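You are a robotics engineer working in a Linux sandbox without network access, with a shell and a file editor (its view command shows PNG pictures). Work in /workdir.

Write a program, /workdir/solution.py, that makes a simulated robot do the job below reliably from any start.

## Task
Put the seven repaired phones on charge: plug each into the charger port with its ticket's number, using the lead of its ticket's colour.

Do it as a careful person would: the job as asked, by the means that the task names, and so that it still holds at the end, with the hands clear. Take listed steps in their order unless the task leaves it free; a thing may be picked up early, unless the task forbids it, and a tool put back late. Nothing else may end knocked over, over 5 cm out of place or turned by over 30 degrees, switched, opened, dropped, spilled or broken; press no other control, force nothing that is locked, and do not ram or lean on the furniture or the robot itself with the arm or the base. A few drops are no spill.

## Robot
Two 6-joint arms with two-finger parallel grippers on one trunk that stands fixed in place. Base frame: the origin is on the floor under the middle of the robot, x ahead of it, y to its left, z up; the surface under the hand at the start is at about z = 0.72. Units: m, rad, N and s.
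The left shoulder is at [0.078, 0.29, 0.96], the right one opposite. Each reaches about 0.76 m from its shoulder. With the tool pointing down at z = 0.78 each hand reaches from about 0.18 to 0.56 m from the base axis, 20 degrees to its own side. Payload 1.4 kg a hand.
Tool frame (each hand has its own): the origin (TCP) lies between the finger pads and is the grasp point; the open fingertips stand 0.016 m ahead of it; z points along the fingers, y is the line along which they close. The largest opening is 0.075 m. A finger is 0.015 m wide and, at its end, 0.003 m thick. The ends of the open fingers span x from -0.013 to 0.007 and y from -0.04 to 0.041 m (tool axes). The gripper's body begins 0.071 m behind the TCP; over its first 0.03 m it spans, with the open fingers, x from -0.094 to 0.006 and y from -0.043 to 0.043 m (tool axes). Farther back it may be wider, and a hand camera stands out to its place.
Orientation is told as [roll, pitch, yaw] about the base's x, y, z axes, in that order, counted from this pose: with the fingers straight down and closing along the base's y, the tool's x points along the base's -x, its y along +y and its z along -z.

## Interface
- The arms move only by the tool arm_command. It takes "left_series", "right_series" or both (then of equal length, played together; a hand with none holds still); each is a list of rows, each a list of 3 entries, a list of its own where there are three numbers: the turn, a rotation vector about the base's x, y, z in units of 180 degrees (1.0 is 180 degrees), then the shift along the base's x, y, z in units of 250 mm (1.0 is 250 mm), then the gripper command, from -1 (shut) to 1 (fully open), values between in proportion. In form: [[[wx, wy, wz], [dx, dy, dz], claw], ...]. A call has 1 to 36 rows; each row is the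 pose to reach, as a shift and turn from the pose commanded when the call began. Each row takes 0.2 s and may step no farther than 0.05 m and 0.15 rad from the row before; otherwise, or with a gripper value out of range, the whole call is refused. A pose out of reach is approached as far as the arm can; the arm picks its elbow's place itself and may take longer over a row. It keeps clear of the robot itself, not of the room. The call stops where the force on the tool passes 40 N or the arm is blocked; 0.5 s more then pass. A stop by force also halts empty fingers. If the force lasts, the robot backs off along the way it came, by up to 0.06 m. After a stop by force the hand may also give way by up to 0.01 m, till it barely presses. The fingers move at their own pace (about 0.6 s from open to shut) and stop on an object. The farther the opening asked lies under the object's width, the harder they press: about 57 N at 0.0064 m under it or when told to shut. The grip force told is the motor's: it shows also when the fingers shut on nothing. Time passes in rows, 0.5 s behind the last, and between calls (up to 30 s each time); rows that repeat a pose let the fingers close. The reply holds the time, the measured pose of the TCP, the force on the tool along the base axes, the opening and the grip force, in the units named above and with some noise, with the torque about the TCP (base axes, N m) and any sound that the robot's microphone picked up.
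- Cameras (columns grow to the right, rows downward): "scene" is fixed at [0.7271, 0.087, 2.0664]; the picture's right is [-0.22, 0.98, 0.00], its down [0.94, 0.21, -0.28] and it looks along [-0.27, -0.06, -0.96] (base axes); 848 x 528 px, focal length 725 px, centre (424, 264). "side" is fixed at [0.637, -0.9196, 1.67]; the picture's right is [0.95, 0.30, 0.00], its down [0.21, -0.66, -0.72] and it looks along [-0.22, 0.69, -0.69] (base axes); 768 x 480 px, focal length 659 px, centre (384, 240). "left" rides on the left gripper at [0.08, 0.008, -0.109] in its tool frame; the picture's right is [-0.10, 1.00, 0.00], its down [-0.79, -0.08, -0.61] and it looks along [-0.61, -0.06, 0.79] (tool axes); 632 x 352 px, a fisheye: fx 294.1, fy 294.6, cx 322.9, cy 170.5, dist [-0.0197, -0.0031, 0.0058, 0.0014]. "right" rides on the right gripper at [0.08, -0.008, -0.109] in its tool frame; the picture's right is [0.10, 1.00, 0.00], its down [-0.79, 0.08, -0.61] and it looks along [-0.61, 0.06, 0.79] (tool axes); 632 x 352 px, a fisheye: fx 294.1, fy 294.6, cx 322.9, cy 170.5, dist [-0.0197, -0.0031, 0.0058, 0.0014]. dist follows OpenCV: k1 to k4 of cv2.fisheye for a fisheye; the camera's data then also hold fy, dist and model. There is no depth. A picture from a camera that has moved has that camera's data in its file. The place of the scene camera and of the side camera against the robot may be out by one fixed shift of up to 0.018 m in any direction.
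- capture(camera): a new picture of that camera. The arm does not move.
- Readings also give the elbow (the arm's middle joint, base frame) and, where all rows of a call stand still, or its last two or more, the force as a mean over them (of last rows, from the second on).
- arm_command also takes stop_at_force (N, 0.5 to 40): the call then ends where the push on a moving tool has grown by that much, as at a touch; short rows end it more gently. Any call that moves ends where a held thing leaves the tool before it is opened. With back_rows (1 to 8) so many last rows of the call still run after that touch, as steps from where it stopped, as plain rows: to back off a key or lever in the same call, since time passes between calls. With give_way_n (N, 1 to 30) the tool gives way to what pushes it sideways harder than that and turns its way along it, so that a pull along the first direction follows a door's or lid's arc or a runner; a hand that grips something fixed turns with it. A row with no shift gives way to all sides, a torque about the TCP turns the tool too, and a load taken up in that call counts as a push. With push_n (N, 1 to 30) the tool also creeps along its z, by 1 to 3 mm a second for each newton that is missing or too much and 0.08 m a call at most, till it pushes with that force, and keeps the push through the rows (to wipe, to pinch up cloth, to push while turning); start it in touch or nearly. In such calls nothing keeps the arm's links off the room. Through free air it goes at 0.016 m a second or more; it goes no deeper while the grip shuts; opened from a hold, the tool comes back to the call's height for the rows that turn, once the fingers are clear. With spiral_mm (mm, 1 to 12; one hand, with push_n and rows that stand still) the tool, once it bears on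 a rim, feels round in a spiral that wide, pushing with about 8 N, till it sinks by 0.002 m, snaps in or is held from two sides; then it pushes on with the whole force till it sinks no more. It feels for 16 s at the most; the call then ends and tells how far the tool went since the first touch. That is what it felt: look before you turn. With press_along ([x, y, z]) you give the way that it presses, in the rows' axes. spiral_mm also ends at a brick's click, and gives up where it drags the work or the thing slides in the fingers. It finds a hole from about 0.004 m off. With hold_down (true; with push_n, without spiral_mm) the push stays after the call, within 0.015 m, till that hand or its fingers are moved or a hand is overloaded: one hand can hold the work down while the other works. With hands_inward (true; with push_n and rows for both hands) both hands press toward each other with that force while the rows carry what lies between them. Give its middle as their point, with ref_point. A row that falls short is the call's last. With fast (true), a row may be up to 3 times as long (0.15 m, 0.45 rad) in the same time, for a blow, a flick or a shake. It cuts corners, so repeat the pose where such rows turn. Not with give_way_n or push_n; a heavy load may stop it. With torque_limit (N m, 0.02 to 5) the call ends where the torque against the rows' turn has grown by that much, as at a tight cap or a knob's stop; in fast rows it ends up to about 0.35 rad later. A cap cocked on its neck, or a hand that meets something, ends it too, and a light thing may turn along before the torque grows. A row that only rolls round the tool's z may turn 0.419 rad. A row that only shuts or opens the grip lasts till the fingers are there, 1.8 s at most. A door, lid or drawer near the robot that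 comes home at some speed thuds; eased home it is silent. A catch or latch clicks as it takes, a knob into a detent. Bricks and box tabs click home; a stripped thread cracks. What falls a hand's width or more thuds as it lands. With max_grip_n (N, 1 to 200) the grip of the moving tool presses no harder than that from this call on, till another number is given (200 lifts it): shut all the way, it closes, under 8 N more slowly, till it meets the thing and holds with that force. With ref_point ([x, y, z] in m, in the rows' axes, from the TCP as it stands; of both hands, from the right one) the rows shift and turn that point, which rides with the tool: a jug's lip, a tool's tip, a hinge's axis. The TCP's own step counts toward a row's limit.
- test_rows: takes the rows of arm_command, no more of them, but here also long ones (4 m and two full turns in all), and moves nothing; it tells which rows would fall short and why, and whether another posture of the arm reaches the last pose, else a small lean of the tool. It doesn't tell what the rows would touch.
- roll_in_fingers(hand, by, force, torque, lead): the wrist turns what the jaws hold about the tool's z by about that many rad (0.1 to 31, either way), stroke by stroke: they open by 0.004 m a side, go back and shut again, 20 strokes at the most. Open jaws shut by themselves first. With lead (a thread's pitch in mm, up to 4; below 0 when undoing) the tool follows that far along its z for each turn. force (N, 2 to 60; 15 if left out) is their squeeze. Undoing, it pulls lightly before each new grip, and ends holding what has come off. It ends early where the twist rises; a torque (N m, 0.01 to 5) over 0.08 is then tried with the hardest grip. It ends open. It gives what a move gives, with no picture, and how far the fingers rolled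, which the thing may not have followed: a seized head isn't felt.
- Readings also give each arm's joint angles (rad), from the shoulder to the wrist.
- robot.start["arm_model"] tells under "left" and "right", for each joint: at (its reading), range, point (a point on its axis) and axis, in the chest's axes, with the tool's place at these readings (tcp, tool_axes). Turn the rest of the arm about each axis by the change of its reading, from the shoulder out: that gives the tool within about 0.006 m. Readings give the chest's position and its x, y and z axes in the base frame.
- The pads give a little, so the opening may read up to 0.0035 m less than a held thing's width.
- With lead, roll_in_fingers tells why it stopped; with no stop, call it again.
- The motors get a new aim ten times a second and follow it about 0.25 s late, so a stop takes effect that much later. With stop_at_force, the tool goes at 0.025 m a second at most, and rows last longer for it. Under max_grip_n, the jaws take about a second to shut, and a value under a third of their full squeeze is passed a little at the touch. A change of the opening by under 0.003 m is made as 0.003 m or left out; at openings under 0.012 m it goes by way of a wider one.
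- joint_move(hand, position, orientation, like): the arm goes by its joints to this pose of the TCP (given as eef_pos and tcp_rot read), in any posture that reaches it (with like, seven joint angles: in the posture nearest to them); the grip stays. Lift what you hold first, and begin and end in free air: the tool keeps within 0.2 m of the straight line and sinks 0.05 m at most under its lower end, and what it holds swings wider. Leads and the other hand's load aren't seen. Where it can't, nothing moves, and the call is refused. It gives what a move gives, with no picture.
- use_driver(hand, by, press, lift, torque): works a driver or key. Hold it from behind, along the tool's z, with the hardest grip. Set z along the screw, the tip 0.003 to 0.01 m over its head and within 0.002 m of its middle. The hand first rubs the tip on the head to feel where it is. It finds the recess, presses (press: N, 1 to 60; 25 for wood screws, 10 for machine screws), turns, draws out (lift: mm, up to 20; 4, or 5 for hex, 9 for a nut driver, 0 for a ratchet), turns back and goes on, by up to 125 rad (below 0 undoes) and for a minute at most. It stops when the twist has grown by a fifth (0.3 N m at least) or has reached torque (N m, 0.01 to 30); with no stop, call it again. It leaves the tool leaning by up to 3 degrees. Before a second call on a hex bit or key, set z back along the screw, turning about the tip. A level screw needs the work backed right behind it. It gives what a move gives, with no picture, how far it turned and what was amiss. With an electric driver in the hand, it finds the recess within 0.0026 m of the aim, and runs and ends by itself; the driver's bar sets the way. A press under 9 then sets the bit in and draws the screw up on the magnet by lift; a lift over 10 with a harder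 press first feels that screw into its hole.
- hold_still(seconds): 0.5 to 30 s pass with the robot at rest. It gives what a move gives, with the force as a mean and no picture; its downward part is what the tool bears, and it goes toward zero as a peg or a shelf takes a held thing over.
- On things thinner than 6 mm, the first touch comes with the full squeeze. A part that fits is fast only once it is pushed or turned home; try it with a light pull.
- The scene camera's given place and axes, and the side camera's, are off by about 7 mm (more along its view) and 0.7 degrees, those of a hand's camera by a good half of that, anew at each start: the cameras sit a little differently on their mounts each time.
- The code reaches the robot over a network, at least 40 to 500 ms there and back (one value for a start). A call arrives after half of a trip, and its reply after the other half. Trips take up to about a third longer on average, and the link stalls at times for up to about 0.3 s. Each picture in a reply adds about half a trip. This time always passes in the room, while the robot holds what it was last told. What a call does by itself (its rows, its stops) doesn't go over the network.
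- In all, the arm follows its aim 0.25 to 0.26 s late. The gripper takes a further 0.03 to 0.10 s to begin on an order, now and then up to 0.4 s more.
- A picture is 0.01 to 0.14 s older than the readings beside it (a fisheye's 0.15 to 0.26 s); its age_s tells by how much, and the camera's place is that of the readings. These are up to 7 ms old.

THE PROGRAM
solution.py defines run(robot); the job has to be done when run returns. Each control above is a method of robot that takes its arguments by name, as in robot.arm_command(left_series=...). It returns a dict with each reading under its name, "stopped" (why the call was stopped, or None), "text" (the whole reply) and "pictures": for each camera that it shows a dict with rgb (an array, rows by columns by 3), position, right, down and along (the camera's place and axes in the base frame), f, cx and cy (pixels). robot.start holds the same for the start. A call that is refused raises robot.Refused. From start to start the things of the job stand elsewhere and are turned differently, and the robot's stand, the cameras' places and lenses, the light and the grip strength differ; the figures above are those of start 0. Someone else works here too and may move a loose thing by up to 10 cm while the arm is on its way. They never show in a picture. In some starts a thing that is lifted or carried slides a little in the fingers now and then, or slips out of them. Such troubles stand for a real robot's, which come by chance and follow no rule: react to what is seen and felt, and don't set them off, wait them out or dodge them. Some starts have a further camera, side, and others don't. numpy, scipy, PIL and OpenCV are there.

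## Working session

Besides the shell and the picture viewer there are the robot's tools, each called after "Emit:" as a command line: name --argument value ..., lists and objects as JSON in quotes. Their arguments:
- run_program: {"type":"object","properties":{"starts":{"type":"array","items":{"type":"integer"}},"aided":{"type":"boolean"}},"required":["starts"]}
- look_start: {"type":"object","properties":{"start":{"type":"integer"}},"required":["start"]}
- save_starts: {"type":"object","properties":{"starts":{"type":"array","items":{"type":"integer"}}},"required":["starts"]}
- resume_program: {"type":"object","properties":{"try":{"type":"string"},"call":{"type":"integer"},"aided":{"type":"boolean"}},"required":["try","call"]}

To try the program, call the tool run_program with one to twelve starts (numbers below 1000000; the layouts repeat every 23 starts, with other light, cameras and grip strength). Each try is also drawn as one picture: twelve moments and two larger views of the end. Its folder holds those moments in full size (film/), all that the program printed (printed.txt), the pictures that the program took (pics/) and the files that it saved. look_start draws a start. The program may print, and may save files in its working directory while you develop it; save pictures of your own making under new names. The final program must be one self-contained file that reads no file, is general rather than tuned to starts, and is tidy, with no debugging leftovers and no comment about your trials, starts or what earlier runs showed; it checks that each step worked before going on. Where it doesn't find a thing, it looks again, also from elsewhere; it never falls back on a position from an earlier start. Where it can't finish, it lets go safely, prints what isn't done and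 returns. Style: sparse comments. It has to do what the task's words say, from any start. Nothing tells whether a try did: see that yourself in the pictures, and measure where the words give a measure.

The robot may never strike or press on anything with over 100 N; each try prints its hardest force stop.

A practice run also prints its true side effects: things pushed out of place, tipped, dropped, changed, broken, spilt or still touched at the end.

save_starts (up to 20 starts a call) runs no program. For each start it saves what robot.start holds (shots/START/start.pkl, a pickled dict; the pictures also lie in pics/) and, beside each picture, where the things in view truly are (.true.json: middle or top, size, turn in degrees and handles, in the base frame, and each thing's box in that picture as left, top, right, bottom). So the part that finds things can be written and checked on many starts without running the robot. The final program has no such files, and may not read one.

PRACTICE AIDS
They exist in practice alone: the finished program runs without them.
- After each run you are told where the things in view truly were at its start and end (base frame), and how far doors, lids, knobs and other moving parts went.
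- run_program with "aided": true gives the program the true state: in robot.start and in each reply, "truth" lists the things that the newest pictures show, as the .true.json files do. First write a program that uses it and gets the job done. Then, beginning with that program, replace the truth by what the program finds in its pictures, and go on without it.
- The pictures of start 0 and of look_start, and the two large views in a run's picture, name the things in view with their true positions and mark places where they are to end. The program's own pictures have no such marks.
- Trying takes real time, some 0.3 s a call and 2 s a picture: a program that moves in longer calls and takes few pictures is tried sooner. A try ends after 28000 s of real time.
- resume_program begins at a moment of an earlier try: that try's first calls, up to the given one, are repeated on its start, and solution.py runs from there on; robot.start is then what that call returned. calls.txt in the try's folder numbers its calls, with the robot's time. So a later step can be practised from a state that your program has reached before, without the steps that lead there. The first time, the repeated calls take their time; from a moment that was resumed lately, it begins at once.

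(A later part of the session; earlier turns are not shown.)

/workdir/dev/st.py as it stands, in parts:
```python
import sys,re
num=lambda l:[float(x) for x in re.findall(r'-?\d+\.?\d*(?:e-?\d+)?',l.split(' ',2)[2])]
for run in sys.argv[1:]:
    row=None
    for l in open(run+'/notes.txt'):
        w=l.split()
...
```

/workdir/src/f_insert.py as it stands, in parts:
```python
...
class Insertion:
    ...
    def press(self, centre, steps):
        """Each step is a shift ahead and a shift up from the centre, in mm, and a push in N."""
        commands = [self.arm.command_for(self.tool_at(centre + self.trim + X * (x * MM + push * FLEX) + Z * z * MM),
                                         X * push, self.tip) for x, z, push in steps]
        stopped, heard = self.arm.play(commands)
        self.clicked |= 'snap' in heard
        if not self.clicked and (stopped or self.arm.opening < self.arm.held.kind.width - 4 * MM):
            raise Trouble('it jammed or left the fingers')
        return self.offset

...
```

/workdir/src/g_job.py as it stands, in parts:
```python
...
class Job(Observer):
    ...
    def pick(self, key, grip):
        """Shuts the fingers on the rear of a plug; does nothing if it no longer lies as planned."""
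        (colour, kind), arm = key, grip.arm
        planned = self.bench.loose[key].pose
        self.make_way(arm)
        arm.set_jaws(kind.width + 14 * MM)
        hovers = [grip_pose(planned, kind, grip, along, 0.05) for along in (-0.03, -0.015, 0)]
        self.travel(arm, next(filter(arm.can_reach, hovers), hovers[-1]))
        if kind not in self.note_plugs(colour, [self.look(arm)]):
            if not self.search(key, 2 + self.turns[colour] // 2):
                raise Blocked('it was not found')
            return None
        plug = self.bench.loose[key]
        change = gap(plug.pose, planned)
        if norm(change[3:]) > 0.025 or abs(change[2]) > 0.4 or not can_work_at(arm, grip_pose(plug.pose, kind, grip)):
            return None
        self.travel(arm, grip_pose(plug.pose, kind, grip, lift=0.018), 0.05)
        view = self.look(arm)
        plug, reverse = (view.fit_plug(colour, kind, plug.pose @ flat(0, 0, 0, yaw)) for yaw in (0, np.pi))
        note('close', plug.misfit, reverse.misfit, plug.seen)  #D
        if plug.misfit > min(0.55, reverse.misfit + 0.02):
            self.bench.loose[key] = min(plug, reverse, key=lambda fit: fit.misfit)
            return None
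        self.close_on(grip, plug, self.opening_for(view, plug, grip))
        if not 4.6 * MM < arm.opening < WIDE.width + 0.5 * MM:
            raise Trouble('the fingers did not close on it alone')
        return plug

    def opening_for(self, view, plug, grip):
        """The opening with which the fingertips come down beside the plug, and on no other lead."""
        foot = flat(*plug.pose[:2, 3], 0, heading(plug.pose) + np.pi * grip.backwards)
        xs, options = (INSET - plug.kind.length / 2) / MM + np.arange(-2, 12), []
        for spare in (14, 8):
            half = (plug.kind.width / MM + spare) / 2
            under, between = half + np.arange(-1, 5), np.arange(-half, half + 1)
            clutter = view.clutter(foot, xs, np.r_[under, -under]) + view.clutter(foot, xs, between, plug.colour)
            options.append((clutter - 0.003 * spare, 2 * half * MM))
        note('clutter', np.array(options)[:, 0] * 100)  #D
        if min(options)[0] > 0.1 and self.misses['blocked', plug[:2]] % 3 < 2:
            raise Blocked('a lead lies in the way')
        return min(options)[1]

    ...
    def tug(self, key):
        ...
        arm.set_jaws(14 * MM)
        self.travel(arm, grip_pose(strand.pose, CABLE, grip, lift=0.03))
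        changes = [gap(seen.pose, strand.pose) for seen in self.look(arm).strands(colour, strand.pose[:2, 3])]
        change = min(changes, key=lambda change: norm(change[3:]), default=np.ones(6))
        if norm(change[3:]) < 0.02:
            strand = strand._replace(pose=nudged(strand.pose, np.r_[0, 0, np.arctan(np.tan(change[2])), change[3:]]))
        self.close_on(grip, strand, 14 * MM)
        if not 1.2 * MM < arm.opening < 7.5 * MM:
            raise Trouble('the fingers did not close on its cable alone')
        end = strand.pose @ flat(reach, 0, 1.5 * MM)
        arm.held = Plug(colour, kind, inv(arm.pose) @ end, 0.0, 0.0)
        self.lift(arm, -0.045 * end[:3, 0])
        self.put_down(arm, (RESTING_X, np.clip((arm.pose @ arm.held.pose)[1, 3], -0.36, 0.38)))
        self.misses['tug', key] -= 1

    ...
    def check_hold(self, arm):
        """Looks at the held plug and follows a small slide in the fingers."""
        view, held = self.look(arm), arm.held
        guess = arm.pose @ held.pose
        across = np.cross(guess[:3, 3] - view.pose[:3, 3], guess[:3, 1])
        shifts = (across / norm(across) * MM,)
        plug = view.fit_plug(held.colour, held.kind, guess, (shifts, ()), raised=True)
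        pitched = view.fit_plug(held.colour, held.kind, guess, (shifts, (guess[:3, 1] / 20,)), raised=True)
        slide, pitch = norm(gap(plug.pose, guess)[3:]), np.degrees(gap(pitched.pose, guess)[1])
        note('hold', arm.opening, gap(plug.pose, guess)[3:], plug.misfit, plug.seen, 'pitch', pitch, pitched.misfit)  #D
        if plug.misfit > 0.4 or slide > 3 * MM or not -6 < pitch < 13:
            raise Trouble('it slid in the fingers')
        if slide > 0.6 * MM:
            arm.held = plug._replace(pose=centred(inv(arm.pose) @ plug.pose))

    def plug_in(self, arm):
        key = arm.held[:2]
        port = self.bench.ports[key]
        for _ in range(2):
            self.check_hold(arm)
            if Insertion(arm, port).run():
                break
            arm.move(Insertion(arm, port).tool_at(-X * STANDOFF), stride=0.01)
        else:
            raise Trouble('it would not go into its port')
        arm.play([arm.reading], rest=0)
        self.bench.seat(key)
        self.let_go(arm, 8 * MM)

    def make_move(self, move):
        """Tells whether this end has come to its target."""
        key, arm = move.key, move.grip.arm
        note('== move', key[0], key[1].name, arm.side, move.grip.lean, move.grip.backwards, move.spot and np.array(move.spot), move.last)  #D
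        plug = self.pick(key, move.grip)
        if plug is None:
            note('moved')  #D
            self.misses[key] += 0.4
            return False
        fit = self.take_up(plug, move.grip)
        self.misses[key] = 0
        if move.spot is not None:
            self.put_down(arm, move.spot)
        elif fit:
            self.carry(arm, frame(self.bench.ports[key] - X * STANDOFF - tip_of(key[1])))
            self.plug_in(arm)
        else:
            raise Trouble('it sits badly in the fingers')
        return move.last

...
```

Emit:
run_program --starts '[0,1,2,3,4,7]' --aided true

```text
start 0: the program ran to its end; ended at 4696 s after 2196 calls; force stops 7, the hardest at 40 N; side effects: none; picture: runs/017_start0/film.png
truly, at the start (base frame, m): green lead middle [0.288, 0.076, 0.723]; wide green plug middle [0.422, 0.114, 0.724], turned -84.0 degrees; narrow green plug middle [0.404, 0.071, 0.723], turned -79.0 degrees; red lead middle [0.22, 0.374, 0.722]; wide red plug middle [0.358, 0.35, 0.724], turned -112.0 degrees; narrow red plug middle [0.318, 0.309, 0.724], turned -98.0 degrees; white lead middle [0.3, -0.048, 0.723]; wide white plug middle [0.419, -0.081, 0.724], turned -115.0 degrees; narrow white plug middle [0.407, -0.126, 0.723], turned -119.0 degrees; purple lead middle [0.265, -0.359, 0.722]; wide purple plug middle [0.383, -0.308, 0.724], turned -77.0 degrees; narrow purple plug middle [0.394, -0.355, 0.723], turned -77.0 degrees; yellow lead middle [0.309, -0.175, 0.722]; wide yellow plug middle [0.438, -0.183, 0.724], turned -104.0 degrees; narrow yellow plug middle [0.426, -0.229, 0.723], turned -104.0 degrees; blue lead middle [0.286, 0.268, 0.723]
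truly, at the end (base frame, m): green lead middle [0.386, -0.024, 0.737]; wide green plug middle [0.476, 0.022, 0.753], turned -90.0 degrees; narrow green plug middle [0.363, 0.074, 0.726], turned 112.0 degrees; red lead middle [0.391, 0.102, 0.742]; wide red plug middle [0.442, -0.062, 0.734], turned -57.0 degrees; narrow red plug middle [0.479, 0.257, 0.746], turned -88.0 degrees; white lead middle [0.403, -0.062, 0.736]; wide white plug middle [0.384, -0.114, 0.729], turned -93.0 degrees; narrow white plug middle [0.414, -0.166, 0.726], turned -104.0 degrees; purple lead middle [0.381, -0.011, 0.732]; wide purple plug middle [0.473, -0.091, 0.752], turned -88.0 degrees; narrow purple plug middle [0.479, 0.094, 0.746], turned -89.0 degrees; yellow lead middle [0.358, -0.166, 0.738]; wide yellow plug middle [0.466, -0.053, 0.724], turned -60.0 degrees; narrow yellow plug middle [0.395, -0.224, 0.725], turned -90.0 degrees; blue lead middle [0.324, -0.275, 0.727]
Not done: the narrow plug of the green lead is not in its port.
Not done: the wide plug of the yellow lead is not in its port.
Not done: the narrow plug of the yellow lead is not in its port.
Not done: the wide plug of the orange lead is not in its port.
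Not done: the wide plug of the red lead is not in its port.
Not done: the wide plug of the blue lead is not in its port.
Not done: the narrow plug of the blue lead is not in its port.
Not done: the wide plug of the white lead is not in its port.
Not done: the narrow plug of the white lead is not in its port.
real 6953 s

start 1: the program ran to its end; ended at 8493 s after 3385 calls; force stops 8, the hardest at 295 N; side effects: charge phone tipped; picture: runs/017_start1/film.png
truly, at the start (base frame, m): green lead middle [0.2, 0.175, 0.722]; wide green plug middle [0.321, 0.22, 0.724], turned -80.0 degrees; narrow green plug middle [0.327, 0.178, 0.724], turned -74.0 degrees; red lead middle [0.153, 0.412, 0.721]; wide red plug middle [0.277, 0.448, 0.724], turned -84.0 degrees; narrow red plug middle [0.281, 0.4, 0.723], turned -84.0 degrees; white lead middle [0.224, -0.042, 0.722]; wide white plug middle [0.351, -0.021, 0.724], turned -91.0 degrees; narrow white plug middle [0.35, -0.069, 0.723], turned -91.0 degrees; purple lead middle [0.186, -0.318, 0.722]; wide purple plug middle [0.284, -0.235, 0.724], turned -61.0 degrees; narrow purple plug middle [0.308, -0.277, 0.723], turned -61.0 degrees; yellow lead middle [0.242, -0.166, 0.722]; wide yellow plug middle [0.371, -0.168, 0.724], turned -102.0 degrees; narrow yellow plug middle [0.361, -0.215, 0.723], turned -102.0 degrees; blue lead middle [0.256, 0.3, 0.722]
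truly, at the end (base frame, m): green lead middle [0.3, 0.426, 0.732]; wide green plug middle [0.347, 0.355, 0.725], turned -105.0 degrees; narrow green plug middle [0.351, 0.409, 0.73], turned 162.0 degrees; red lead middle [0.297, 0.397, 0.736]; wide red plug middle [0.281, 0.451, 0.729], turned 95.0 degrees; narrow red plug middle [0.427, 0.359, 0.746], turned -94.0 degrees; white lead middle [0.212, -0.01, 0.743]; wide white plug middle [0.276, -0.042, 0.724], turned -71.0 degrees; narrow white plug middle [0.203, 0.082, 0.728], turned -101.0 degrees; purple lead middle [0.285, 0.006, 0.736]; wide purple plug middle [0.196, -0.006, 0.726], turned 79.0 degrees; narrow purple plug middle [0.376, 0.137, 0.723], turned -69.0 degrees; yellow lead middle [0.219, -0.184, 0.749]; wide yellow plug middle [0.237, -0.062, 0.735], turned -147.0 degrees; narrow yellow plug middle [0.332, -0.218, 0.724], turned -15.0 degrees; blue lead middle [0.348, -0.021, 0.751]
Not done: the wide plug of the green lead is not in its port.
Not done: the narrow plug of the green lead is not in its port.
Not done: the wide plug of the yellow lead is not in its port.
Not done: the narrow plug of the yellow lead is not in its port.
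Not done: the wide plug of the orange lead is not in its port.
Not done: the narrow plug of the orange lead is not in its port.
Not done: the wide plug of the red lead is not in its port.
Not done: the wide plug of the purple lead is not in its port.
Not done: the narrow plug of the purple lead is not in its port.
Not done: the wide plug of the blue lead is not in its port.
Not done: the narrow plug of the blue lead is not in its port.
Not done: the wide plug of the white lead is not in its port.
Not done: the narrow plug of the white lead is not in its port.
real 12009 s

start 2: the program ran to its end; ended at 4079 s after 1703 calls; force stops 2, the hardest at 40 N; side effects: none; picture: runs/017_start2/film.png
truly, at the start (base frame, m): green lead middle [0.339, 0.097, 0.723]; wide green plug middle [0.447, 0.168, 0.724], turned -68.0 degrees; narrow green plug middle [0.465, 0.123, 0.723], turned -67.0 degrees; red lead middle [0.317, 0.309, 0.722]; wide red plug middle [0.421, 0.385, 0.724], turned -65.0 degrees; narrow red plug middle [0.442, 0.342, 0.723], turned -66.0 degrees; white lead middle [0.352, -0.051, 0.723]; wide white plug middle [0.472, -0.067, 0.724], turned -110.0 degrees; narrow white plug middle [0.472, -0.116, 0.723], turned -111.0 degrees; purple lead middle [0.373, -0.338, 0.722]; wide purple plug middle [0.49, -0.284, 0.724], turned -76.0 degrees; narrow purple plug middle [0.502, -0.331, 0.723], turned -76.0 degrees; yellow lead middle [0.368, -0.213, 0.722]; wide yellow plug middle [0.488, -0.166, 0.724], turned -79.0 degrees; narrow yellow plug middle [0.497, -0.214, 0.723], turned -80.0 degrees; blue lead middle [0.323, 0.277, 0.723]
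truly, at the end (base frame, m): green lead middle [0.442, 0.247, 0.735]; wide green plug middle [0.528, 0.072, 0.753], turned -91.0 degrees; narrow green plug middle [0.527, 0.389, 0.746], turned 91.0 degrees; red lead middle [0.432, 0.15, 0.743]; wide red plug middle [0.526, 0.018, 0.753], turned 83.0 degrees; narrow red plug middle [0.529, 0.308, 0.746], turned -89.0 degrees; white lead middle [0.467, 0.075, 0.738]; wide white plug middle [0.528, 0.044, 0.753], turned -93.0 degrees; narrow white plug middle [0.529, 0.226, 0.746], turned -89.0 degrees; purple lead middle [0.434, 0.045, 0.73]; wide purple plug middle [0.426, -0.094, 0.733], turned -145.0 degrees; narrow purple plug middle [0.528, 0.143, 0.746], turned -88.0 degrees; yellow lead middle [0.407, -0.101, 0.73]; wide yellow plug middle [0.527, -0.013, 0.753], turned -88.0 degrees; narrow yellow plug middle [0.529, -0.17, 0.746], turned -90.0 degrees; blue lead middle [0.405, -0.172, 0.732]
Not done: the wide plug of the purple lead is not in its port.
real 5642 s

start 3: the program ran to its end; ended at 5049 s after 2345 calls; force stops 3, the hardest at 40 N; side effects: none; picture: runs/017_start3/film.png
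truly, at the start (base frame, m): green lead middle [0.246, 0.122, 0.724]; wide green plug middle [0.379, 0.13, 0.724], turned -88.0 degrees; narrow green plug middle [0.365, 0.086, 0.723], turned -98.0 degrees; red lead middle [0.196, 0.37, 0.722]; wide red plug middle [0.323, 0.343, 0.724], turned -113.0 degrees; narrow red plug middle [0.304, 0.299, 0.723], turned -113.0 degrees; white lead middle [0.211, -0.098, 0.723]; wide white plug middle [0.343, -0.079, 0.724], turned -90.0 degrees; narrow white plug middle [0.332, -0.125, 0.723], turned -96.0 degrees; purple lead middle [0.263, -0.416, 0.722]; wide purple plug middle [0.385, -0.373, 0.724], turned -81.0 degrees; narrow purple plug middle [0.392, -0.421, 0.723], turned -81.0 degrees; yellow lead middle [0.21, -0.186, 0.723]; wide yellow plug middle [0.337, -0.19, 0.724], turned -100.0 degrees; narrow yellow plug middle [0.329, -0.237, 0.723], turned -100.0 degrees; blue lead middle [0.256, 0.146, 0.723]
truly, at the end (base frame, m): green lead middle [0.33, 0.177, 0.732]; wide green plug middle [0.342, 0.011, 0.731], turned -98.0 degrees; narrow green plug middle [0.428, 0.34, 0.746], turned -91.0 degrees; red lead middle [0.338, 0.082, 0.737]; wide red plug middle [0.428, -0.036, 0.753], turned -86.0 degrees; narrow red plug middle [0.427, 0.252, 0.746], turned -72.0 degrees; white lead middle [0.327, 0.057, 0.73]; wide white plug middle [0.363, 0.149, 0.724], turned -39.0 degrees; narrow white plug middle [0.391, 0.153, 0.731], turned -150.0 degrees; purple lead middle [0.329, 0.004, 0.73]; wide purple plug middle [0.428, -0.09, 0.753], turned -92.0 degrees; narrow purple plug middle [0.429, 0.094, 0.746], turned -90.0 degrees; yellow lead middle [0.286, -0.08, 0.73]; wide yellow plug middle [0.428, -0.062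, 0.753], turned -92.0 degrees; narrow yellow plug middle [0.332, -0.231, 0.723], turned -130.0 degrees; blue lead middle [0.307, 0.061, 0.73]
Not done: the wide plug of the green lead is not in its port.
Not done: the narrow plug of the yellow lead is not in its port.
Not done: the narrow plug of the red lead is not in its port.
Not done: the wide plug of the blue lead is not in its port.
Not done: the narrow plug of the blue lead is not in its port.
Not done: the wide plug of the white lead is not in its port.
Not done: the narrow plug of the white lead is not in its port.
real 7522 s

start 4: the program ran to its end; ended at 2470 s after 1169 calls; force stops 0; side effects: none; picture: runs/017_start4/film.png
truly, at the start (base frame, m): green lead middle [0.277, 0.012, 0.722]; wide green plug middle [0.395, 0.063, 0.724], turned -78.0 degrees; narrow green plug middle [0.406, 0.016, 0.723], turned -78.0 degrees; red lead middle [0.326, 0.251, 0.722]; wide red plug middle [0.424, 0.335, 0.724], turned -60.0 degrees; narrow red plug middle [0.448, 0.293, 0.723], turned -60.0 degrees; white lead middle [0.269, -0.229, 0.723]; wide white plug middle [0.395, -0.17, 0.724], turned -76.0 degrees; narrow white plug middle [0.388, -0.228, 0.724], turned -71.0 degrees; purple lead middle [0.291, -0.456, 0.722]; wide purple plug middle [0.415, -0.421, 0.724], turned -85.0 degrees; narrow purple plug middle [0.42, -0.468, 0.723], turned -85.0 degrees; yellow lead middle [0.315, -0.306, 0.723]; wide yellow plug middle [0.436, -0.266, 0.724], turned -80.0 degrees; narrow yellow plug middle [0.445, -0.314, 0.723], turned -83.0 degrees; blue lead middle [0.287, 0.127, 0.722]
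truly, at the end (base frame, m): green lead middle [0.424, 0.121, 0.743]; wide green plug middle [0.477, -0.029, 0.753], turned -89.0 degrees; narrow green plug middle [0.479, 0.29, 0.746], turned -89.0 degrees; red lead middle [0.386, 0.064, 0.745]; wide red plug middle [0.478, -0.085, 0.753], turned -90.0 degrees; narrow red plug middle [0.478, 0.208, 0.746], turned -89.0 degrees; white lead middle [0.403, -0.05, 0.738]; wide white plug middle [0.37, -0.15, 0.729], turned -170.0 degrees; narrow white plug middle [0.478, 0.125, 0.746], turned -87.0 degrees; purple lead middle [0.38, -0.059, 0.734]; wide purple plug middle [0.478, -0.14, 0.753], turned -92.0 degrees; narrow purple plug middle [0.478, 0.043, 0.746], turned -87.0 degrees; yellow lead middle [0.377, -0.149, 0.729]; wide yellow plug middle [0.478, -0.113, 0.753], turned -90.0 degrees; narrow yellow plug middle [0.479, -0.27, 0.746], turned -91.0 degrees; blue lead middle [0.39, -0.23, 0.738]
Not done: the wide plug of the white lead is not in its port.
real 3487 s

start 7: the program ran to its end; ended at 3932 s after 2270 calls; force stops 10, the hardest at 40 N; side effects: none; picture: runs/017_start7/film.png
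truly, at the start (base frame, m): green lead middle [0.36, 0.05, 0.722]; wide green plug middle [0.482, 0.093, 0.724], turned -82.0 degrees; narrow green plug middle [0.49, 0.045, 0.723], turned -82.0 degrees; red lead middle [0.358, 0.295, 0.722]; wide red plug middle [0.485, 0.277, 0.724], turned -109.0 degrees; narrow red plug middle [0.47, 0.232, 0.723], turned -109.0 degrees; white lead middle [0.376, -0.251, 0.724]; wide white plug middle [0.473, -0.166, 0.724], turned -57.0 degrees; narrow white plug middle [0.498, -0.207, 0.723], turned -58.0 degrees; purple lead middle [0.369, -0.386, 0.724]; wide purple plug middle [0.485, -0.434, 0.724], turned -123.0 degrees; narrow purple plug middle [0.464, -0.478, 0.723], turned -121.0 degrees; yellow lead middle [0.344, -0.365, 0.724]; wide yellow plug middle [0.458, -0.309, 0.724], turned -78.0 degrees; narrow yellow plug middle [0.475, -0.354, 0.724], turned -77.0 degrees; blue lead middle [0.294, 0.13, 0.722]
truly, at the end (base frame, m): green lead middle [0.425, 0.131, 0.742]; wide green plug middle [0.46, -0.025, 0.729], turned -121.0 degrees; narrow green plug middle [0.529, 0.29, 0.746], turned -89.0 degrees; red lead middle [0.41, 0.094, 0.743]; wide red plug middle [0.483, -0.04, 0.729], turned -104.0 degrees; narrow red plug middle [0.529, 0.207, 0.746], turned -89.0 degrees; white lead middle [0.357, -0.224, 0.727]; wide white plug middle [0.235, -0.18, 0.724], turned -102.0 degrees; narrow white plug middle [0.246, -0.197, 0.725], turned -92.0 degrees; purple lead middle [0.39, -0.189, 0.731]; wide purple plug middle [0.451, -0.113, 0.731], turned 35.0 degrees; narrow purple plug middle [0.238, -0.211, 0.724], turned -87.0 degrees; yellow lead middle [0.386, -0.173, 0.734]; wide yellow plug middle [0.527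, -0.115, 0.752], turned -84.0 degrees; narrow yellow plug middle [0.449, -0.164, 0.733], turned -106.0 degrees; blue lead middle [0.406, -0.275, 0.733]
Not done: the wide plug of the green lead is not in its port.
Not done: the narrow plug of the yellow lead is not in its port.
Not done: the wide plug of the red lead is not in its port.
Not done: the wide plug of the purple lead is not in its port.
Not done: the narrow plug of the purple lead is not in its port.
Not done: the wide plug of the white lead is not in its port.
Not done: the narrow plug of the white lead is not in its port.
real 5436 s
```

```bash
cd /workdir; cat > dev/sm.py <<'E'
# compact story of a run: sm.py [from-to] runs...
import sys,re
lo,hi=0,1e9
SH={'a lead lies in the way':'WAY','it was not found':'NOTFOUND','the fingers did not close on it alone':'ALONE','it sits badly in the fingers':'SITS','it slid in the fingers':'SLID','it would not go into its port':'NOGO','the fingers did not close on its cable alone':'CALONE','it jammed or left the fingers':'JAM'}
for run in sys.argv[1:]:
    if not run.startswith('runs'): lo,hi=map(int,run.split('-')); continue
    out='# '+run
    for l in open(run+'/notes.txt'):
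        l=l.strip(); w=l.split(); n=int(w[0])
        if not lo<=n<=hi: continue
        if w[1]=='####': out+='\n[%s]'%w[3]
        elif w[1]=='==':
            if w[2]=='move': out+=' %d:%s%s%s'%(n,w[3][0].upper(),w[4][0],w[5][0])+('' if w[6]=='25' else 'L'+w[6])+('b' if w[7]=='True' else '')
            else: out+=' %d:%s-%s%s'%(n,w[2].upper(),w[3][0].upper(),w[4][0])
        elif w[1]=='try': out+='.'
        elif w[1]=='!!': t=' '.join(w[5:]); out+='!'+SH.get(t,t)
        elif w[1]=='STOP': out+='(STOP%d %s)'%(n,' '.join(w[3:7]))
        elif w[1]=='heard:': out+='+' if 'snap' in l else '<'+' '.join(w[2:])+'>'
        elif w[1]=='moved': out+='~'
        elif w[1]=='put': v=re.findall(r'-?\d+\.?\d*',l[l.index('['):l.index(']')]); out+='>%d,%d'%(float(v[0])/10,round(float(v[1])/10))
    print(out)
E
python3 dev/sm.py runs/017_start4 runs/017_start2
```

```text
# runs/017_start4
[purple] 18:Pnr>-7,-42 32:Pwr>-7,-37
[orange] 46:Onr...+ 67:Owr~ 69:Owr>-7,-27
[blue] 83:Bnl>-7,4 98:Bwl~ 100:Bwl>-7,8
[white] 114:Wwr>-5,20 129:Wwl>-7,29 144:Wnr~ 147:Wnr!WAY 155:TUG-Wn>-7,-4 166:Wnl.+
[red] 184:Rnl.+ 201:Rwl>-7,37
[green] 215:Gwl>-7,45 229:Gnl~ 231:Gnl.+
[yellow] 249:Ywr~ 252:Ynr~ 256:Ynr~ 258:Ynr(STOP259 None ['right hand out)!the right arm was stopped on its way 259:Ynr(STOP260 None ['right hand out)!the right arm was stopped on its way 263:TUG-Yn!CALONE 269:Ynr.+ 288:Ywr!WAY 297:TUG-Yw!CALONE 303:Ywr!WAY 313:TUG-Yw!CALONE 319:Ywr.+
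[orange] 339:Owr..+
[blue] 358:Bnr~ 363:Bnr!WAY 373:TUG-Bn>-6,17 384:Bnr~ 390:Bnr~ 396:Bnr~ 399:Bnrb!WAY 408:TUG-Bn>-10,2 419:Bnr~ 422:Bnr.(STOP439 stopped in row 12)!JAM>-7,-24 446:Bwr~ 448:Bwr~ 450:Bnr.(STOP466 stopped in row 11)!JAM>-7,-24
[purple] 473:Pwr.+ 490:Pnr~ 492:Pnr!SLID>-5,15 510:Pnl~ 513:Pnl.+
[white] 533:Wwl~ 537:WwlL-10~ 539:Wwr~ 545:Wwr~ 550:WwrL12~ 554:TUG-Ww>-6,7 566:Wwl~ 570:Wwl~ 572:Wwl~ 574:Wwr~
[red] 579:Rwl!WAY 588:TUG-Rw>-9,37 599:Rwl!WAY 607:TUG-Rw>-8,37 618:Rwl!SITS>-8,37 633:Rwl<thud>.+
[green] 651:Gwl~ 653:Gwl.+
[white] 683:Wwl~ 687:TUG-Ww>-13,12 699:Wwl~ 702:Wwl!WAY 710:TUG-Ww>-11,11 722:Wwl~ 725:Wwl~ 727:Wwl~ 731:Wwr~ 737:Wwl(STOP738 None ["left hand out)!the left arm was stopped on its way 744:Wwl~ 749:Wwr~ 756:Wwl~ 760:Wwl~ 768:WwlL0~
[blue] 770:Bnr~ 773:Bnr.+ 791:BwrL-10>-8,-15 806:Bwr~ 808:Bwr!WAY 816:TUG-Bw!CALONE 822:Bwr!WAY 830:TUG-Bw>-11,-15 841:Bwr.+
[white] 873:TUG-Ww(STOP874 None ["left hand out)!the left arm was stopped on its way 874:Wwl~ 880:Wwl!WAY 888:TUG-Ww!CALONE 895:Wwl~ 898:Wwl~ 902:Wwl!SITS>-11,-1 918:Wwl!SITS>-10,-1 934:Wwl~ 936:Wwl!SITS>-9,-2 951:Wwl~ 956:Wwl!SITS>-9,-2 972:Wwl~ 977:Wwl!SITS>-9,-2 993:Wwl~ 998:Wwl!SITS>-9,-2
[white] 1028:Wwl~ 1033:Wwl~ 1038:Wwl~ 1045:TUG-Ww(STOP1047 None ["left hand out)!the left arm was stopped on its way 1047:Wwr~ 1058:Wwr~ 1063:Wwr~ 1075:TUG-Ww(STOP1077 None ["right hand out)!the right arm was stopped on its way 1077:WwlL0b~ 1080:Wwr~ 1088:Wwl!SITS>-9,-3 1103:Wwl~ 1108:Wwl!SITS>-9,-3 1124:Wwl~ 1129:Wwl!SITS>-9,-4 1146:Wwl~
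# runs/017_start2
[purple] 18:Pnr>-7,-42 32:Pwr>-7,-37
[orange] 46:Onr.+ 63:Owr~ 65:Owr>-7,-27
[blue] 79:Bnl>-7,4 94:Bwl~ 96:Bwl>-7,8
[red] 110:Rnl.+ 127:Rwl>-7,37
[green] 141:Gwl~ 143:Gwlb(STOP152 None ['left hand out)!the left arm was stopped on its way>-8,14 159:Gwl>-15,39 173:GnlL0~ 175:Gnl......+ 197:Gwl~ 199:Gwl>-7,45
[white] 213:Wwl~ 218:Wwl~ 224:Wwl~ 230:Wwl~ 233:Wwlb~ 242:TUG-Ww>-8,-8 253:Wwl~ 256:Wwl!WAY(STOP263 None ["left hand out)(STOP264 None ['right hand out) 265:TUG-Ww(STOP266 None ['left hand out)(STOP267 None ['right hand out)!the right arm was stopped on its way 267:Wwl!WAY 277:Wwl~ 280:Wwr<pop>>-13,18 295:Wwl(STOP296 None ["right hand out)(STOP297 None ['left hand out)!the left arm was stopped on its way 297:Wwl(STOP298 None ["right hand out)(STOP299 None ['left hand out)!the left arm was stopped on its way(STOP300 None ["right hand out)(STOP301 None ['left hand out) 302:TUG-Ww(STOP303 None ["right hand out)(STOP304 None ['left hand out)!the left arm was stopped on its way
[yellow] 304:Ywr~ 307:Ywr~ 309:Ywr~ 311:Ywr~ 315:Ywr~ 319:TUG-Yw(STOP324 stopped in row 7)!the right arm was stopped on its way 326:Ywr!SITS>-8,-21 342:Ywr.+ 359:Ynr!WAY 367:TUG-Yn!CALONE 373:Ynr~ 375:Ynr!WAY 383:TUG-Yn>-12,-15 394:Ynr~ 396:Ynr.+
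[orange] 413:Owr~ 417:Owl.(STOP433 stopped in row 11)!JAM>-7,-6 440:Owl~ 442:Owl~ 444:Owr!SLID>-7,-5 462:Owl~ 465:Owl~ 467:Owl~ 472:TUG-Ow>-9,-4 483:Owl~ 486:Owl~ 488:Owl!SITS>-7,-7 503:Owl~
[blue] 505:Bnr.+ 523:Bwr~ 525:Bwr.+
[purple] 542:Pwr.+ 559:Pnr~ 561:Pnr>-7,14 575:Pnl(STOP576 None ["right hand out)(STOP577 None ['left hand out)!the left arm was stopped on its way 577:Pnl(STOP578 None ['right hand out)(STOP579 None ['left hand out)!the left arm was stopped on its way(STOP580 None ['right hand out)(STOP581 None ['left hand out) 582:TUG-Pn(STOP583 None ['right hand out)(STOP584 None ['left hand out)!the left arm was stopped on its way 584:Pnl(STOP585 None ['right hand out)(STOP586 None ['left hand out)!the left arm was stopped on its way(STOP587 None ["right hand out)(STOP588 None ['left hand out) 589:TUG-Pn(STOP590 None ["right hand out)(STOP591 None ['left hand out)!the left arm was stopped on its way 591:Pnl(STOP592 None ['right hand out)(STOP593 None ['left hand out)!the left arm was stopped on its way(STOP594 None ['right hand out)(STOP595 None ['left hand out) 596:TUG-Pn(STOP597 None ['right hand out)(STOP598 None ['left hand out)!the left arm was stopped on its way 598:Pnl(STOP599 None ['right hand out)(STOP600 None ['left hand out)!the left arm was stopped on its way(STOP601 None ['right hand out)(STOP602 None ['left hand out) 603:TUG-Pn(STOP604 None ['right hand out)(STOP605 None ['left hand out)!the left arm was stopped on its way 605:Pnl(STOP606 None ['right hand out)(STOP607 None ['left hand out)!the left arm was stopped on its way(STOP608 None ['right hand out)(STOP609 None ['left hand out) 610:TUG-Pn(STOP611 None ['right hand out)(STOP612 None ['left hand out)!the left arm was stopped on its way
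[red] 612:Rwl(STOP613 None ['right hand out)(STOP622 None ['left hand out)!the left arm was stopped on its way(STOP624 None ['left hand out)<thud> 626:Rwl(STOP627 None ["right hand out)(STOP628 None ['left hand out)!the left arm was stopped on its way(STOP629 None ['right hand out)(STOP630 None ['left hand out)(STOP632 None ["right hand out) 634:Rwl(STOP635 stopped in row 2)!SITS>-7,25 651:Rwl(STOP652 None ['right hand out)~ 654:Rwl(STOP655 None ['right hand out)(STOP664 None ['left hand out)!the left arm was stopped on its way(STOP666 None ['left hand out)<thud> 668:Rwl(STOP669 None ['right hand out)(STOP670 None ['left hand out)!the left arm was stopped on its way(STOP671 None ['right hand out)(STOP672 None ['left hand out)(STOP674 None ['right hand out) 676:Rwl(STOP677 None ['right hand out)(STOP678 stopped in row 2)!the left arm was stopped on its way 680:Rwl(STOP681 None ['right hand out)(STOP690 None ['left hand out)!the left arm was stopped on its way(STOP692 None ['left hand out) 694:Rwl(STOP695 None ['right hand out)~ 697:Rwl(STOP698 None ['right hand out)(STOP707 None ['left hand out)!the left arm was stopped on its way(STOP709 None ['left hand out) 711:Rwl(STOP712 None ['right hand out)(STOP713 None ['left hand out)!the left arm was stopped on its way(STOP714 None ['right hand out)(STOP715 None ['left hand out) 716:TUG-Rw(STOP717 None ['right hand out)(STOP722 stopped in row 8)!the left arm was stopped on its way
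[green] 724:Gwl~ 727:Gwl..+ 753:UNSEATED-On
[purple] 762:Pnl~ 764:Pnl.+
[red] 781:Rwl~ 783:Rwl!SLID>-6,4 800:Rwl~ 802:Rwl!SITS>-6,4 817:Rwl~ 819:Rwl!SITS>-7,6 834:Rwl~ 836:Rwl~ 838:Rwl!SITS>-7,6 853:Rwl~ 855:Rwl~ 857:Rwl!SLID>-6,5 874:Rwl~ 876:Rwl!SITS>-7,5 891:Rwl~ 893:Rwl~
[white] 895:Wwl~ 897:Wwl.+ 914:Wnl~ 921:WnlL-10b>-5,13 936:Wnl!SLID>-5,24 954:Wnl~ 956:Wnl!SLID>-6,23 973:Wnl~ 975:Wnl!SLID>-6,23 992:Wnl~ 994:Wnl!SLID>-6,24 1011:Wnl~ 1013:Wnl!SLID>-6,24 1030:Wnl~ 1032:Wnl!SLID>-6,24 1049:Wnl~
[orange] 1051:Owl~ 1053:Onr!WAY 1062:TUG-On>-10,-12 1073:Onr.+ 1090:Owl~ 1098:TUG-Ow!CALONE 1104:Owr!WAY 1110:TUG-Ow!CALONE 1116:Owr!WAY 1124:TUG-Ow!CALONE 1130:Owr!ALONE 1140:TUG-Ow<pop>>-10,-4 1151:Owr~ 1153:Owr.+ 1182:UNSEATED-Pw
[red] 1189:Rwl!SITS>-8,8 1204:Rwl~ 1206:Rwlb>-8,2 1221:Rwl(STOP1222 None ['left hand out)!the left arm was stopped on its way 1222:Rwl(STOP1223 None ['left hand out)!the left arm was stopped on its way(STOP1224 None ['left hand out)(STOP1225 None ['right hand out) 1226:TUG-Rw!CALONE 1233:Rwl~ 1235:Rwl!SITS>-12,2 1251:Rwl~ 1253:Rwl!SITS>-12,2 1268:Rwl~ 1270:Rwl!SITS>-12,1 1285:Rwl~ 1287:Rwl!SITS>-12,1 1302:Rwl~ 1304:Rwl!SITS>-12,2
[purple] 1319:Pwl~ 1321:Pwl!SITS>-11,-3 1336:Pwl~ 1338:Pwl~ 1340:Pwr~ 1345:TUG-Pw!CALONE 1352:Pwl~ 1354:Pwr~ 1357:Pwl~ 1363:TUG-Pw!CALONE 1370:Pwr~ 1373:Pwl!WAY 1383:TUG-Pw!CALONE 1389:Pwl!WAY 1399:TUG-Pw!CALONE 1406:Pwl!ALONE
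[white] 1414:Wnl~ 1422:Wnlb~ 1430:Wnlb~ 1441:Wnlb>-9,9 1457:Wnl(STOP1458 None ['left hand out)!the left arm was stopped on its way 1458:Wnl(STOP1459 None ['left hand out)!the left arm was stopped on its way 1461:TUG-Wn!CALONE 1468:Wnl~ 1473:WnlL12~ 1477:WnlL12~ 1483:TUG-Wn!CALONE 1490:WnlL12!WAY 1499:TUG-Wn!CALONE 1506:Wnl!WAY 1515:TUG-Wn!CALONE
[white] 1533:Wnl.+
[red] 1551:Rwl~ 1553:Rwl.+
[purple] 1574:TUG-Pw>-13,5 1586:Pwl~ 1588:Pwl!ALONE 1597:Pwl!SLID>-10,-6 1615:Pwl~ 1617:Pwl~ 1619:Pwl.(STOP1636 stopped in row 9)!JAM>-8,-6 1643:Pwl!ALONE 1654:TUG-Pw>-9,-6 1665:Pwl~ 1668:Pwl~ 1670:Pwl~ 1672:Pwl~ 1674:Pwl~ 1679:TUG-Pw(STOP1682 None ['right hand out)!CALONE 1685:Pwl~
```

```bash
cd /workdir; grep -h STOP runs/017_start*/notes.txt | sed -E 's/^[0-9]+ //; s/-?[0-9]+(\.[0-9]+)?/N/g' | cut -c1-260 | sort | uniq -c | sort -rn | head -20; grep -E "^(259|260) " runs/017_start4/notes.txt | cut -c1-300;  grep -E "^(152|263|264|576|577) " runs/017_start2/notes.txt | cut -c1-300; grep -h " tickets" runs/017*/notes.txt | sed 's/.*rack//'
```

```text
    293 STOP left None ['left hand out of reach, approached as far as the arm can: row N (row N: the arm would meet the other arm; short by N m and N rad)']
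    199 STOP right None ['right hand out of reach, approached as far as the arm can: row N (row N: the arm would meet the other arm; short by N m and N rad)']
    127 STOP right None ["right hand out of reach, approached as far as the arm can: row N (row N: the arm would meet the robot's body; short by N m and N rad)"]
     81 STOP right None ['right hand out of reach, approached as far as the arm can: row N (row N: joint N at its end (N is at the shoulder); short by N m and N rad)']
     46 STOP left None ['left hand out of reach, approached as far as the arm can: row N (row N: joint N at its end (N is at the shoulder); short by N m and N rad)']
     32 STOP right None ["right hand out of reach, approached as far as the arm can: row N (row N: the arm can't take that pose from this posture; short by N m and N rad)"]
     24 STOP left None ["left hand out of reach, approached as far as the arm can: row N (row N: the arm would meet the robot's body; short by N m and N rad)"]
     10 STOP right stopped in row N (right hand): the arm was blocked (arm near the robot's body); the commanded pose is now the measured one []
      9 STOP left stopped in row N (left hand): the force on the tool passed its limit at N N (the readings are from after the stop); the commanded pose is now the mea []
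      8 STOP right stopped in row N (right hand): the force on the tool passed its limit at N N (the readings are from after the stop); the commanded pose is now the me []
      8 STOP right stopped in row N (right hand): the force on the tool passed its limit at N N (the readings are from after the stop); the commanded pose is now the m []
      6 STOP right stopped in row N (right hand): the arm was blocked; the commanded pose is now the measured one []
      4 STOP left stopped in row N (left hand): the force on the tool passed its limit at N N (the readings are from after the stop); the commanded pose is now the me []
      4 STOP left stopped in row N (left hand): the arm was blocked (arm near the other arm); the commanded pose is now the measured one ['left hand out of reach, approached as far as the arm can: row N (row N: the arm would meet the other arm; short by N m and N rad)
      4 STOP left None ['left hand out of reach, approached as far as the arm can: row N (row N: joint N, N at its end (N is at the shoulder); short by N m and N rad)']
      3 STOP right stopped in row N (right hand): the arm was blocked (hand on the robot's body); the commanded pose is now the measured one []
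      3 STOP left stopped in row N (left hand): the held thing left the tool; the commanded pose is now the measured one []
      3 STOP left None ["left hand out of reach, approached as far as the arm can: row N (row N: the arm can't take that pose from this posture; short by N m and N rad)"]
      2 STOP right stopped in row N (right hand): the held thing left the tool; the commanded pose is now the measured one []
      2 STOP left stopped in row N (left hand): the arm was blocked; the commanded pose is now the measured one []
259 STOP right None ['right hand out of reach, approached as far as the arm can: row 3 (row 3: joint 6 at its end (1 is at the shoulder); short by 0.003 m and 0.157 rad)']
259 !! TROUBLE yellow narrow the right arm was stopped on its way
259 == move yellow narrow right 25 False None True
260 STOP right None ['right hand out of reach, approached as far as the arm can: row 2 (row 2: joint 6 at its end (1 is at the shoulder); short by 0.002 m and 0.105 rad)']
260 !! TROUBLE yellow narrow the right arm was stopped on its way
152 STOP left None ['left hand out of reach, approached as far as the arm can: row 12 (row 12: joint 6 at its end (1 is at the shoulder); short by 0.004 m and 0.017 rad)']
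152 !! TROUBLE green wide the left arm was stopped on its way
263 STOP left None ["left hand out of reach, approached as far as the arm can: row 2 (row 2: the arm can't take that pose from this posture; short by 0.024 m and 0.0 rad)"]
264 STOP right None ['right hand out of reach, approached as far as the arm can: row 13 (row 13: the arm would meet the other arm; short by 0.02 m and 0.0 rad)']
576 STOP right None ["right hand out of reach, approached as far as the arm can: row 1 (row 1: the arm can't take that pose from this posture; short by 0.01 m and 0.0 rad)"]
577 STOP left None ['left hand out of reach, approached as far as the arm can: row 14 (row 14: the arm would meet the other arm; short by 0.021 m and 0.017 rad)']
577 !! TROUBLE purple narrow the left arm was stopped on its way
577 == move purple narrow left 25 False None True
 [496.1 -57.5]mm
 [446.4  39.3]mm
 [524.6 -10.5]mm
 [436.  -55.1]mm
 [ 487.9 -106.8]mm
 [ 525.7 -122.5]mm
```

```bash
cd /workdir; python3 dev/sm.py 0-620 runs/017_start0 runs/017_start1 runs/017_start3 runs/017_start7 | sed -E "s/\(STOP([0-9]+) None [^)]*\)/(R\1)/g; s/the (left|right) arm was stopped on its way/STOPPED/g; s/stopped in row/row/g"; head -3 runs/017_start1/calls.txt; grep -n -i -E "[0-9]{3} N" runs/017_start1/notes.txt | head
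```

```text
# runs/017_start0
[purple] 18:Pnr>-7,-42 32:Pwr>-7,-37
[orange] 46:Onr~ 48:Onrb~ 52:Onr~ 54:Onrb~ 56:Onr~ 61:TUG-On>-8,3 72:Onr...+ 92:Owr~ 94:Owr>-7,-27
[blue] 108:Bnl>-7,4 123:Bwl~ 125:Bwl>-7,8
[white] 139:Wwl~ 141:WwrL-10(R143)!STOPPED 143:WwrL-10(R144)!STOPPED(STOP145 row 2) 146:TUG-Ww(R147)!STOPPED 147:WwrL-10(R148)!STOPPED(STOP149 row 2) 150:TUG-Ww(R151)!STOPPED 151:WwrL-10(R152)!STOPPED(STOP153 row 2) 154:TUG-Ww(R155)!STOPPED 155:WwrL-10(R156)!STOPPED 158:TUG-Ww!CALONE 164:WwrL-10(STOP165 row 18)!STOPPED 167:TUG-Ww!CALONE 173:WwrL-10(STOP174 row 22)!STOPPED 176:TUG-Ww>-9,-2 187:Wwl~ 190:Wwl~
[yellow] 194:Ywr>-5,-9 209:Ynr!WAY 217:TUG-Yn!CALONE 223:Ynr!WAY 231:TUG-Yn!CALONE 237:Ynr(STOP243 row 2).+
[yellow] 254:Ywr!WAY 262:TUG-Yw(STOP266 row 2)!CALONE 268:Ywr!WAY 276:TUG-Yw>-8,-21 287:Ywr~ 289:Ywr<thud>.+
[orange] 306:Owr~ 308:Owr.(STOP326 row 11)!JAM>-7,-8 333:Owr~ 335:Owr(STOP341 row 1)!SITS>-8,-8 350:Owr~ 352:Owr~ 354:Owr~
[blue] 356:Bnr.......+ 379:Bwr~ 381:Bwr!ALONE 389:Bwr!ALONE 400:TUG-Bw!CALONE 406:Bwr!ALONE 418:TUG-Bw!CALONE 425:Bwr!ALONE 436:TUG-Bw!CALONE 442:Bwr<thud>.........!SLID>-7,6 509:Bwr~ 511:Bwr!ALONE 522:TUG-Bw!CALONE
[red] 528:RnlL12~ 532:Rnl~ 534:Rnl!WAY 543:TUG-Rn!CALONE 549:Rnl!WAY 559:TUG-Rn!CALONE 565:Rnl>-7,26 580:Rwl~ 582:Rwl>-7,36 596:Rnl>-7,31
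[red] 610:Rwl>-7,37
# runs/017_start1
[purple] 18:Pnr(STOP23 row 6)>-7,-42 32:PwrL0>-8,-38
[orange] 46:Onr>-7,-32 60:Owr~ 62:Owr>-11,-29
[blue] 76:Bnl>-7,6 91:Bwl~ 93:Bwl>-5,10
[red] 107:RnlL-10>-7,37 122:Rnl.+ 139:RwlL-10~ 143:RwlL0>-8,37
[green] 157:GwlL12~ 159:Gwl>-7,45 173:GnlL12~ 175:Gnl~ 181:Gnl!SITS>-7,18 197:Gnl!SITS>-7,18 212:Gnl!SLID>-10,41 229:GnlL12~ 231:Gnl!SITS>-7,46 246:Gnl!WAY 254:TUG-Gn>-6,46 265:Gnl!SITS>-7,47 281:Gnl!SITS>-7,47 296:Gnl!SITS>-7,47 311:Gnl!SITS>-7,46 326:Gnl!SITS>-7,47
[white] 341:Wwl!WAY 350:TUG-Ww>-9,-4 361:Wwl!WAY 371:TUG-Ww>-9,-4 382:Wwl>-5,29 398:Wnl~ 400:Wnl~ 405:Wnl~ 411:Wnl~ 417:Wnl~ 425:TUG-Wn>-7,-4 436:Wnl~ 439:Wnl!SLID>-5,23 456:Wnl~ 458:Wnl.+
[yellow] 475:Ywr~ 478:Ywl!WAY 488:TUG-Yw>-9,-13 499:Ywl.+ 518:Ynl~ 520:Ynl.....+
[blue] 542:Bnr~ 545:Bnrb>-14,7 559:BnrL12~ 561:Bnrb>-7,8 575:Bnr(R576)!STOPPED 576:Bnr(R577)!STOPPED(R578)(R579) 580:TUG-Bn(R581)(R582)!STOPPED 582:Bnr(R584)!STOPPED(R585)(R586) 587:TUG-Bn(R588)(R589)!STOPPED 589:Bnr(R591)!STOPPED(R592)(R593) 594:TUG-Bn(R595)(R596)!STOPPED 596:Bnr(R598)!STOPPED(R599)(R600) 601:TUG-Bn!CALONE
[purple] 608:Pwr
# runs/017_start3
[purple] 18:Pnr>-7,-42 32:Pwr>-7,-37
[orange] 46:Onr.+ 63:Owr~ 65:Owr>-7,-27
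[blue] 79:Bnl>-7,6 94:Bwl>-7,10
[white] 108:Wwl>-7,29 122:WnlL12~ 124:Wnl!SITS>-7,-4 139:Wnl~ 141:Wnl!SITS>-7,-3 156:Wnl!SITS>-7,-2 171:Wnl.+
[yellow] 188:Ywl~ 190:Ywl.+ 207:YnrL12>-7,-11 222:Ynr~ 224:Ynr.+
[blue] 241:Bnr~ 243:Bnr.+ 260:Bwr~ 265:TUG-Bw!CALONE 273:TUG-Bw!CALONE 281:TUG-Bw!CALONE 289:TUG-Bw>-5,5 300:Bwr~ 303:Bwr~ 305:Bwr~ 307:Bwr~ 309:Bwr~ 314:TUG-Bw>-5,-10 326:Bwr~
[red] 332:RnlL0>-7,36 347:Rnl.+ 364:RwlL12>-7,37
[green] 378:Gwl~ 380:Gwl!WAY 388:TUG-Gw!CALONE 394:Gwl!WAY 402:TUG-Gw>-6,-4 413:Gwl~ 415:Gwl<pop, pop>>-7,29 429:Gnl~ 434:Gwl~ 437:Gwl>-5,43 451:Gnl~ 455:Gnl.+
[purple] 473:Pwr.(STOP491 row 10)!JAM>-7,-3 498:Pwl~ 501:Pwl.+ 519:Pnr~ 522:Pnr.+
[white] 540:Wwlb(R544)(STOP545 row 11)~ 546:Wwl(R548)!STOPPED 548:Wwl(R549)!STOPPED(R550) 551:TUG-Ww(R552)(R553)!STOPPED 553:Wwl(R555)!STOPPED(R556) 557:TUG-Ww(R558)!STOPPED 558:Wwl(R559)!STOPPED 561:TUG-Ww>-8,15 573:Wwl~
[orange] 576:Owr.+
[red] 594:Rwl.+
[green] 612:Gwl~ 614:Gwl~ 616:Gwlb~ 618:Gwl~
# runs/017_start7
[purple] 18:Pnr>-7,-42 32:Pwr>-7,-37
[orange] 46:Onr....+ 66:Owr~ 68:Owr>-7,-29
[red] 82:Rnl.+ 100:Rwl>-7,37
[green] 114:Gwl>-7,45 128:Gnl~ 130:Gnl.+
[blue] 147:Bnl>-7,10 161:Bwl~ 163:Bwl>-7,15
[white] 177:Wwr>-7,20 192:Wwl~ 195:Wwl>-7,29 209:Wnr~ 212:Wnr>-7,20 227:Wnl~ 230:Wnl...(STOP251 row 10)!JAM>-7,28 258:Wnl~ 260:Wnl.(STOP277 row 11)!JAM>-7,28 284:Wnl~ 286:Wnl..(STOP305 row 11)!JAM>-7,28 312:Wnl~ 314:Wnl!SLID>-7,29 331:Wnl~ 333:Wnl!SLID>-7,28 350:Wnl~
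[yellow] 352:Ywr~ 355:Ywr!WAY 363:TUG-Yw>-9,-11 374:Ywr~ 376:Ywr.+ 393:Ynr~
[blue] 435:Bnr.+ 452:Bwr~ 454:Bwr.+
[purple] 471:Pwr~ 475:Pwr!WAY 483:TUG-Pw!CALONE 489:Pwr!WAY 497:TUG-Pw>-14,-14 508:Pwr~ 510:Pwr!SITS>-10,-10 525:Pwr~ 539:Pwr~ 545:PwlL12(R549)(R550)(R552)(R553)(R555)(R556)(R558)(R559)~(R561) 563:TUG-Pw(R564)(R567)!CALONE 568:Pwr(R569)(R570)!STOPPED(R571) 573:TUG-Pw>-7,-18 585:Pwr~
[red] 587:Rwl!WAY 596:TUG-Rw>-13,38 607:Rwl>-7,3
1 2.6 s arm_command
2 3.1 s capture
3 6.6 s arm_command
143:133 near [-5.   1.6 -1.3]mm
454:469 near [-4.2 -0.5  0.4]mm
491:512 near [-6.2 -0.   0.2]mm
512:531 near [-4.   0.1  1.1]mm
617:620 near [-4.8 -0.7  1. ]mm
654:656 near [-6.2  1.1 -0.8]mm
732:733 near [-10.   -1.   -2.6]mm
753:753 near [-5.4  0.7 -0.5]mm
775:773 near [-4.4 -0.6  0.8]mm
1283:1284 STOP left stopped in row 5 (left hand): the force on the tool passed its limit at 295 N (the readings are from after the stop); the commanded pose is now the me []
```

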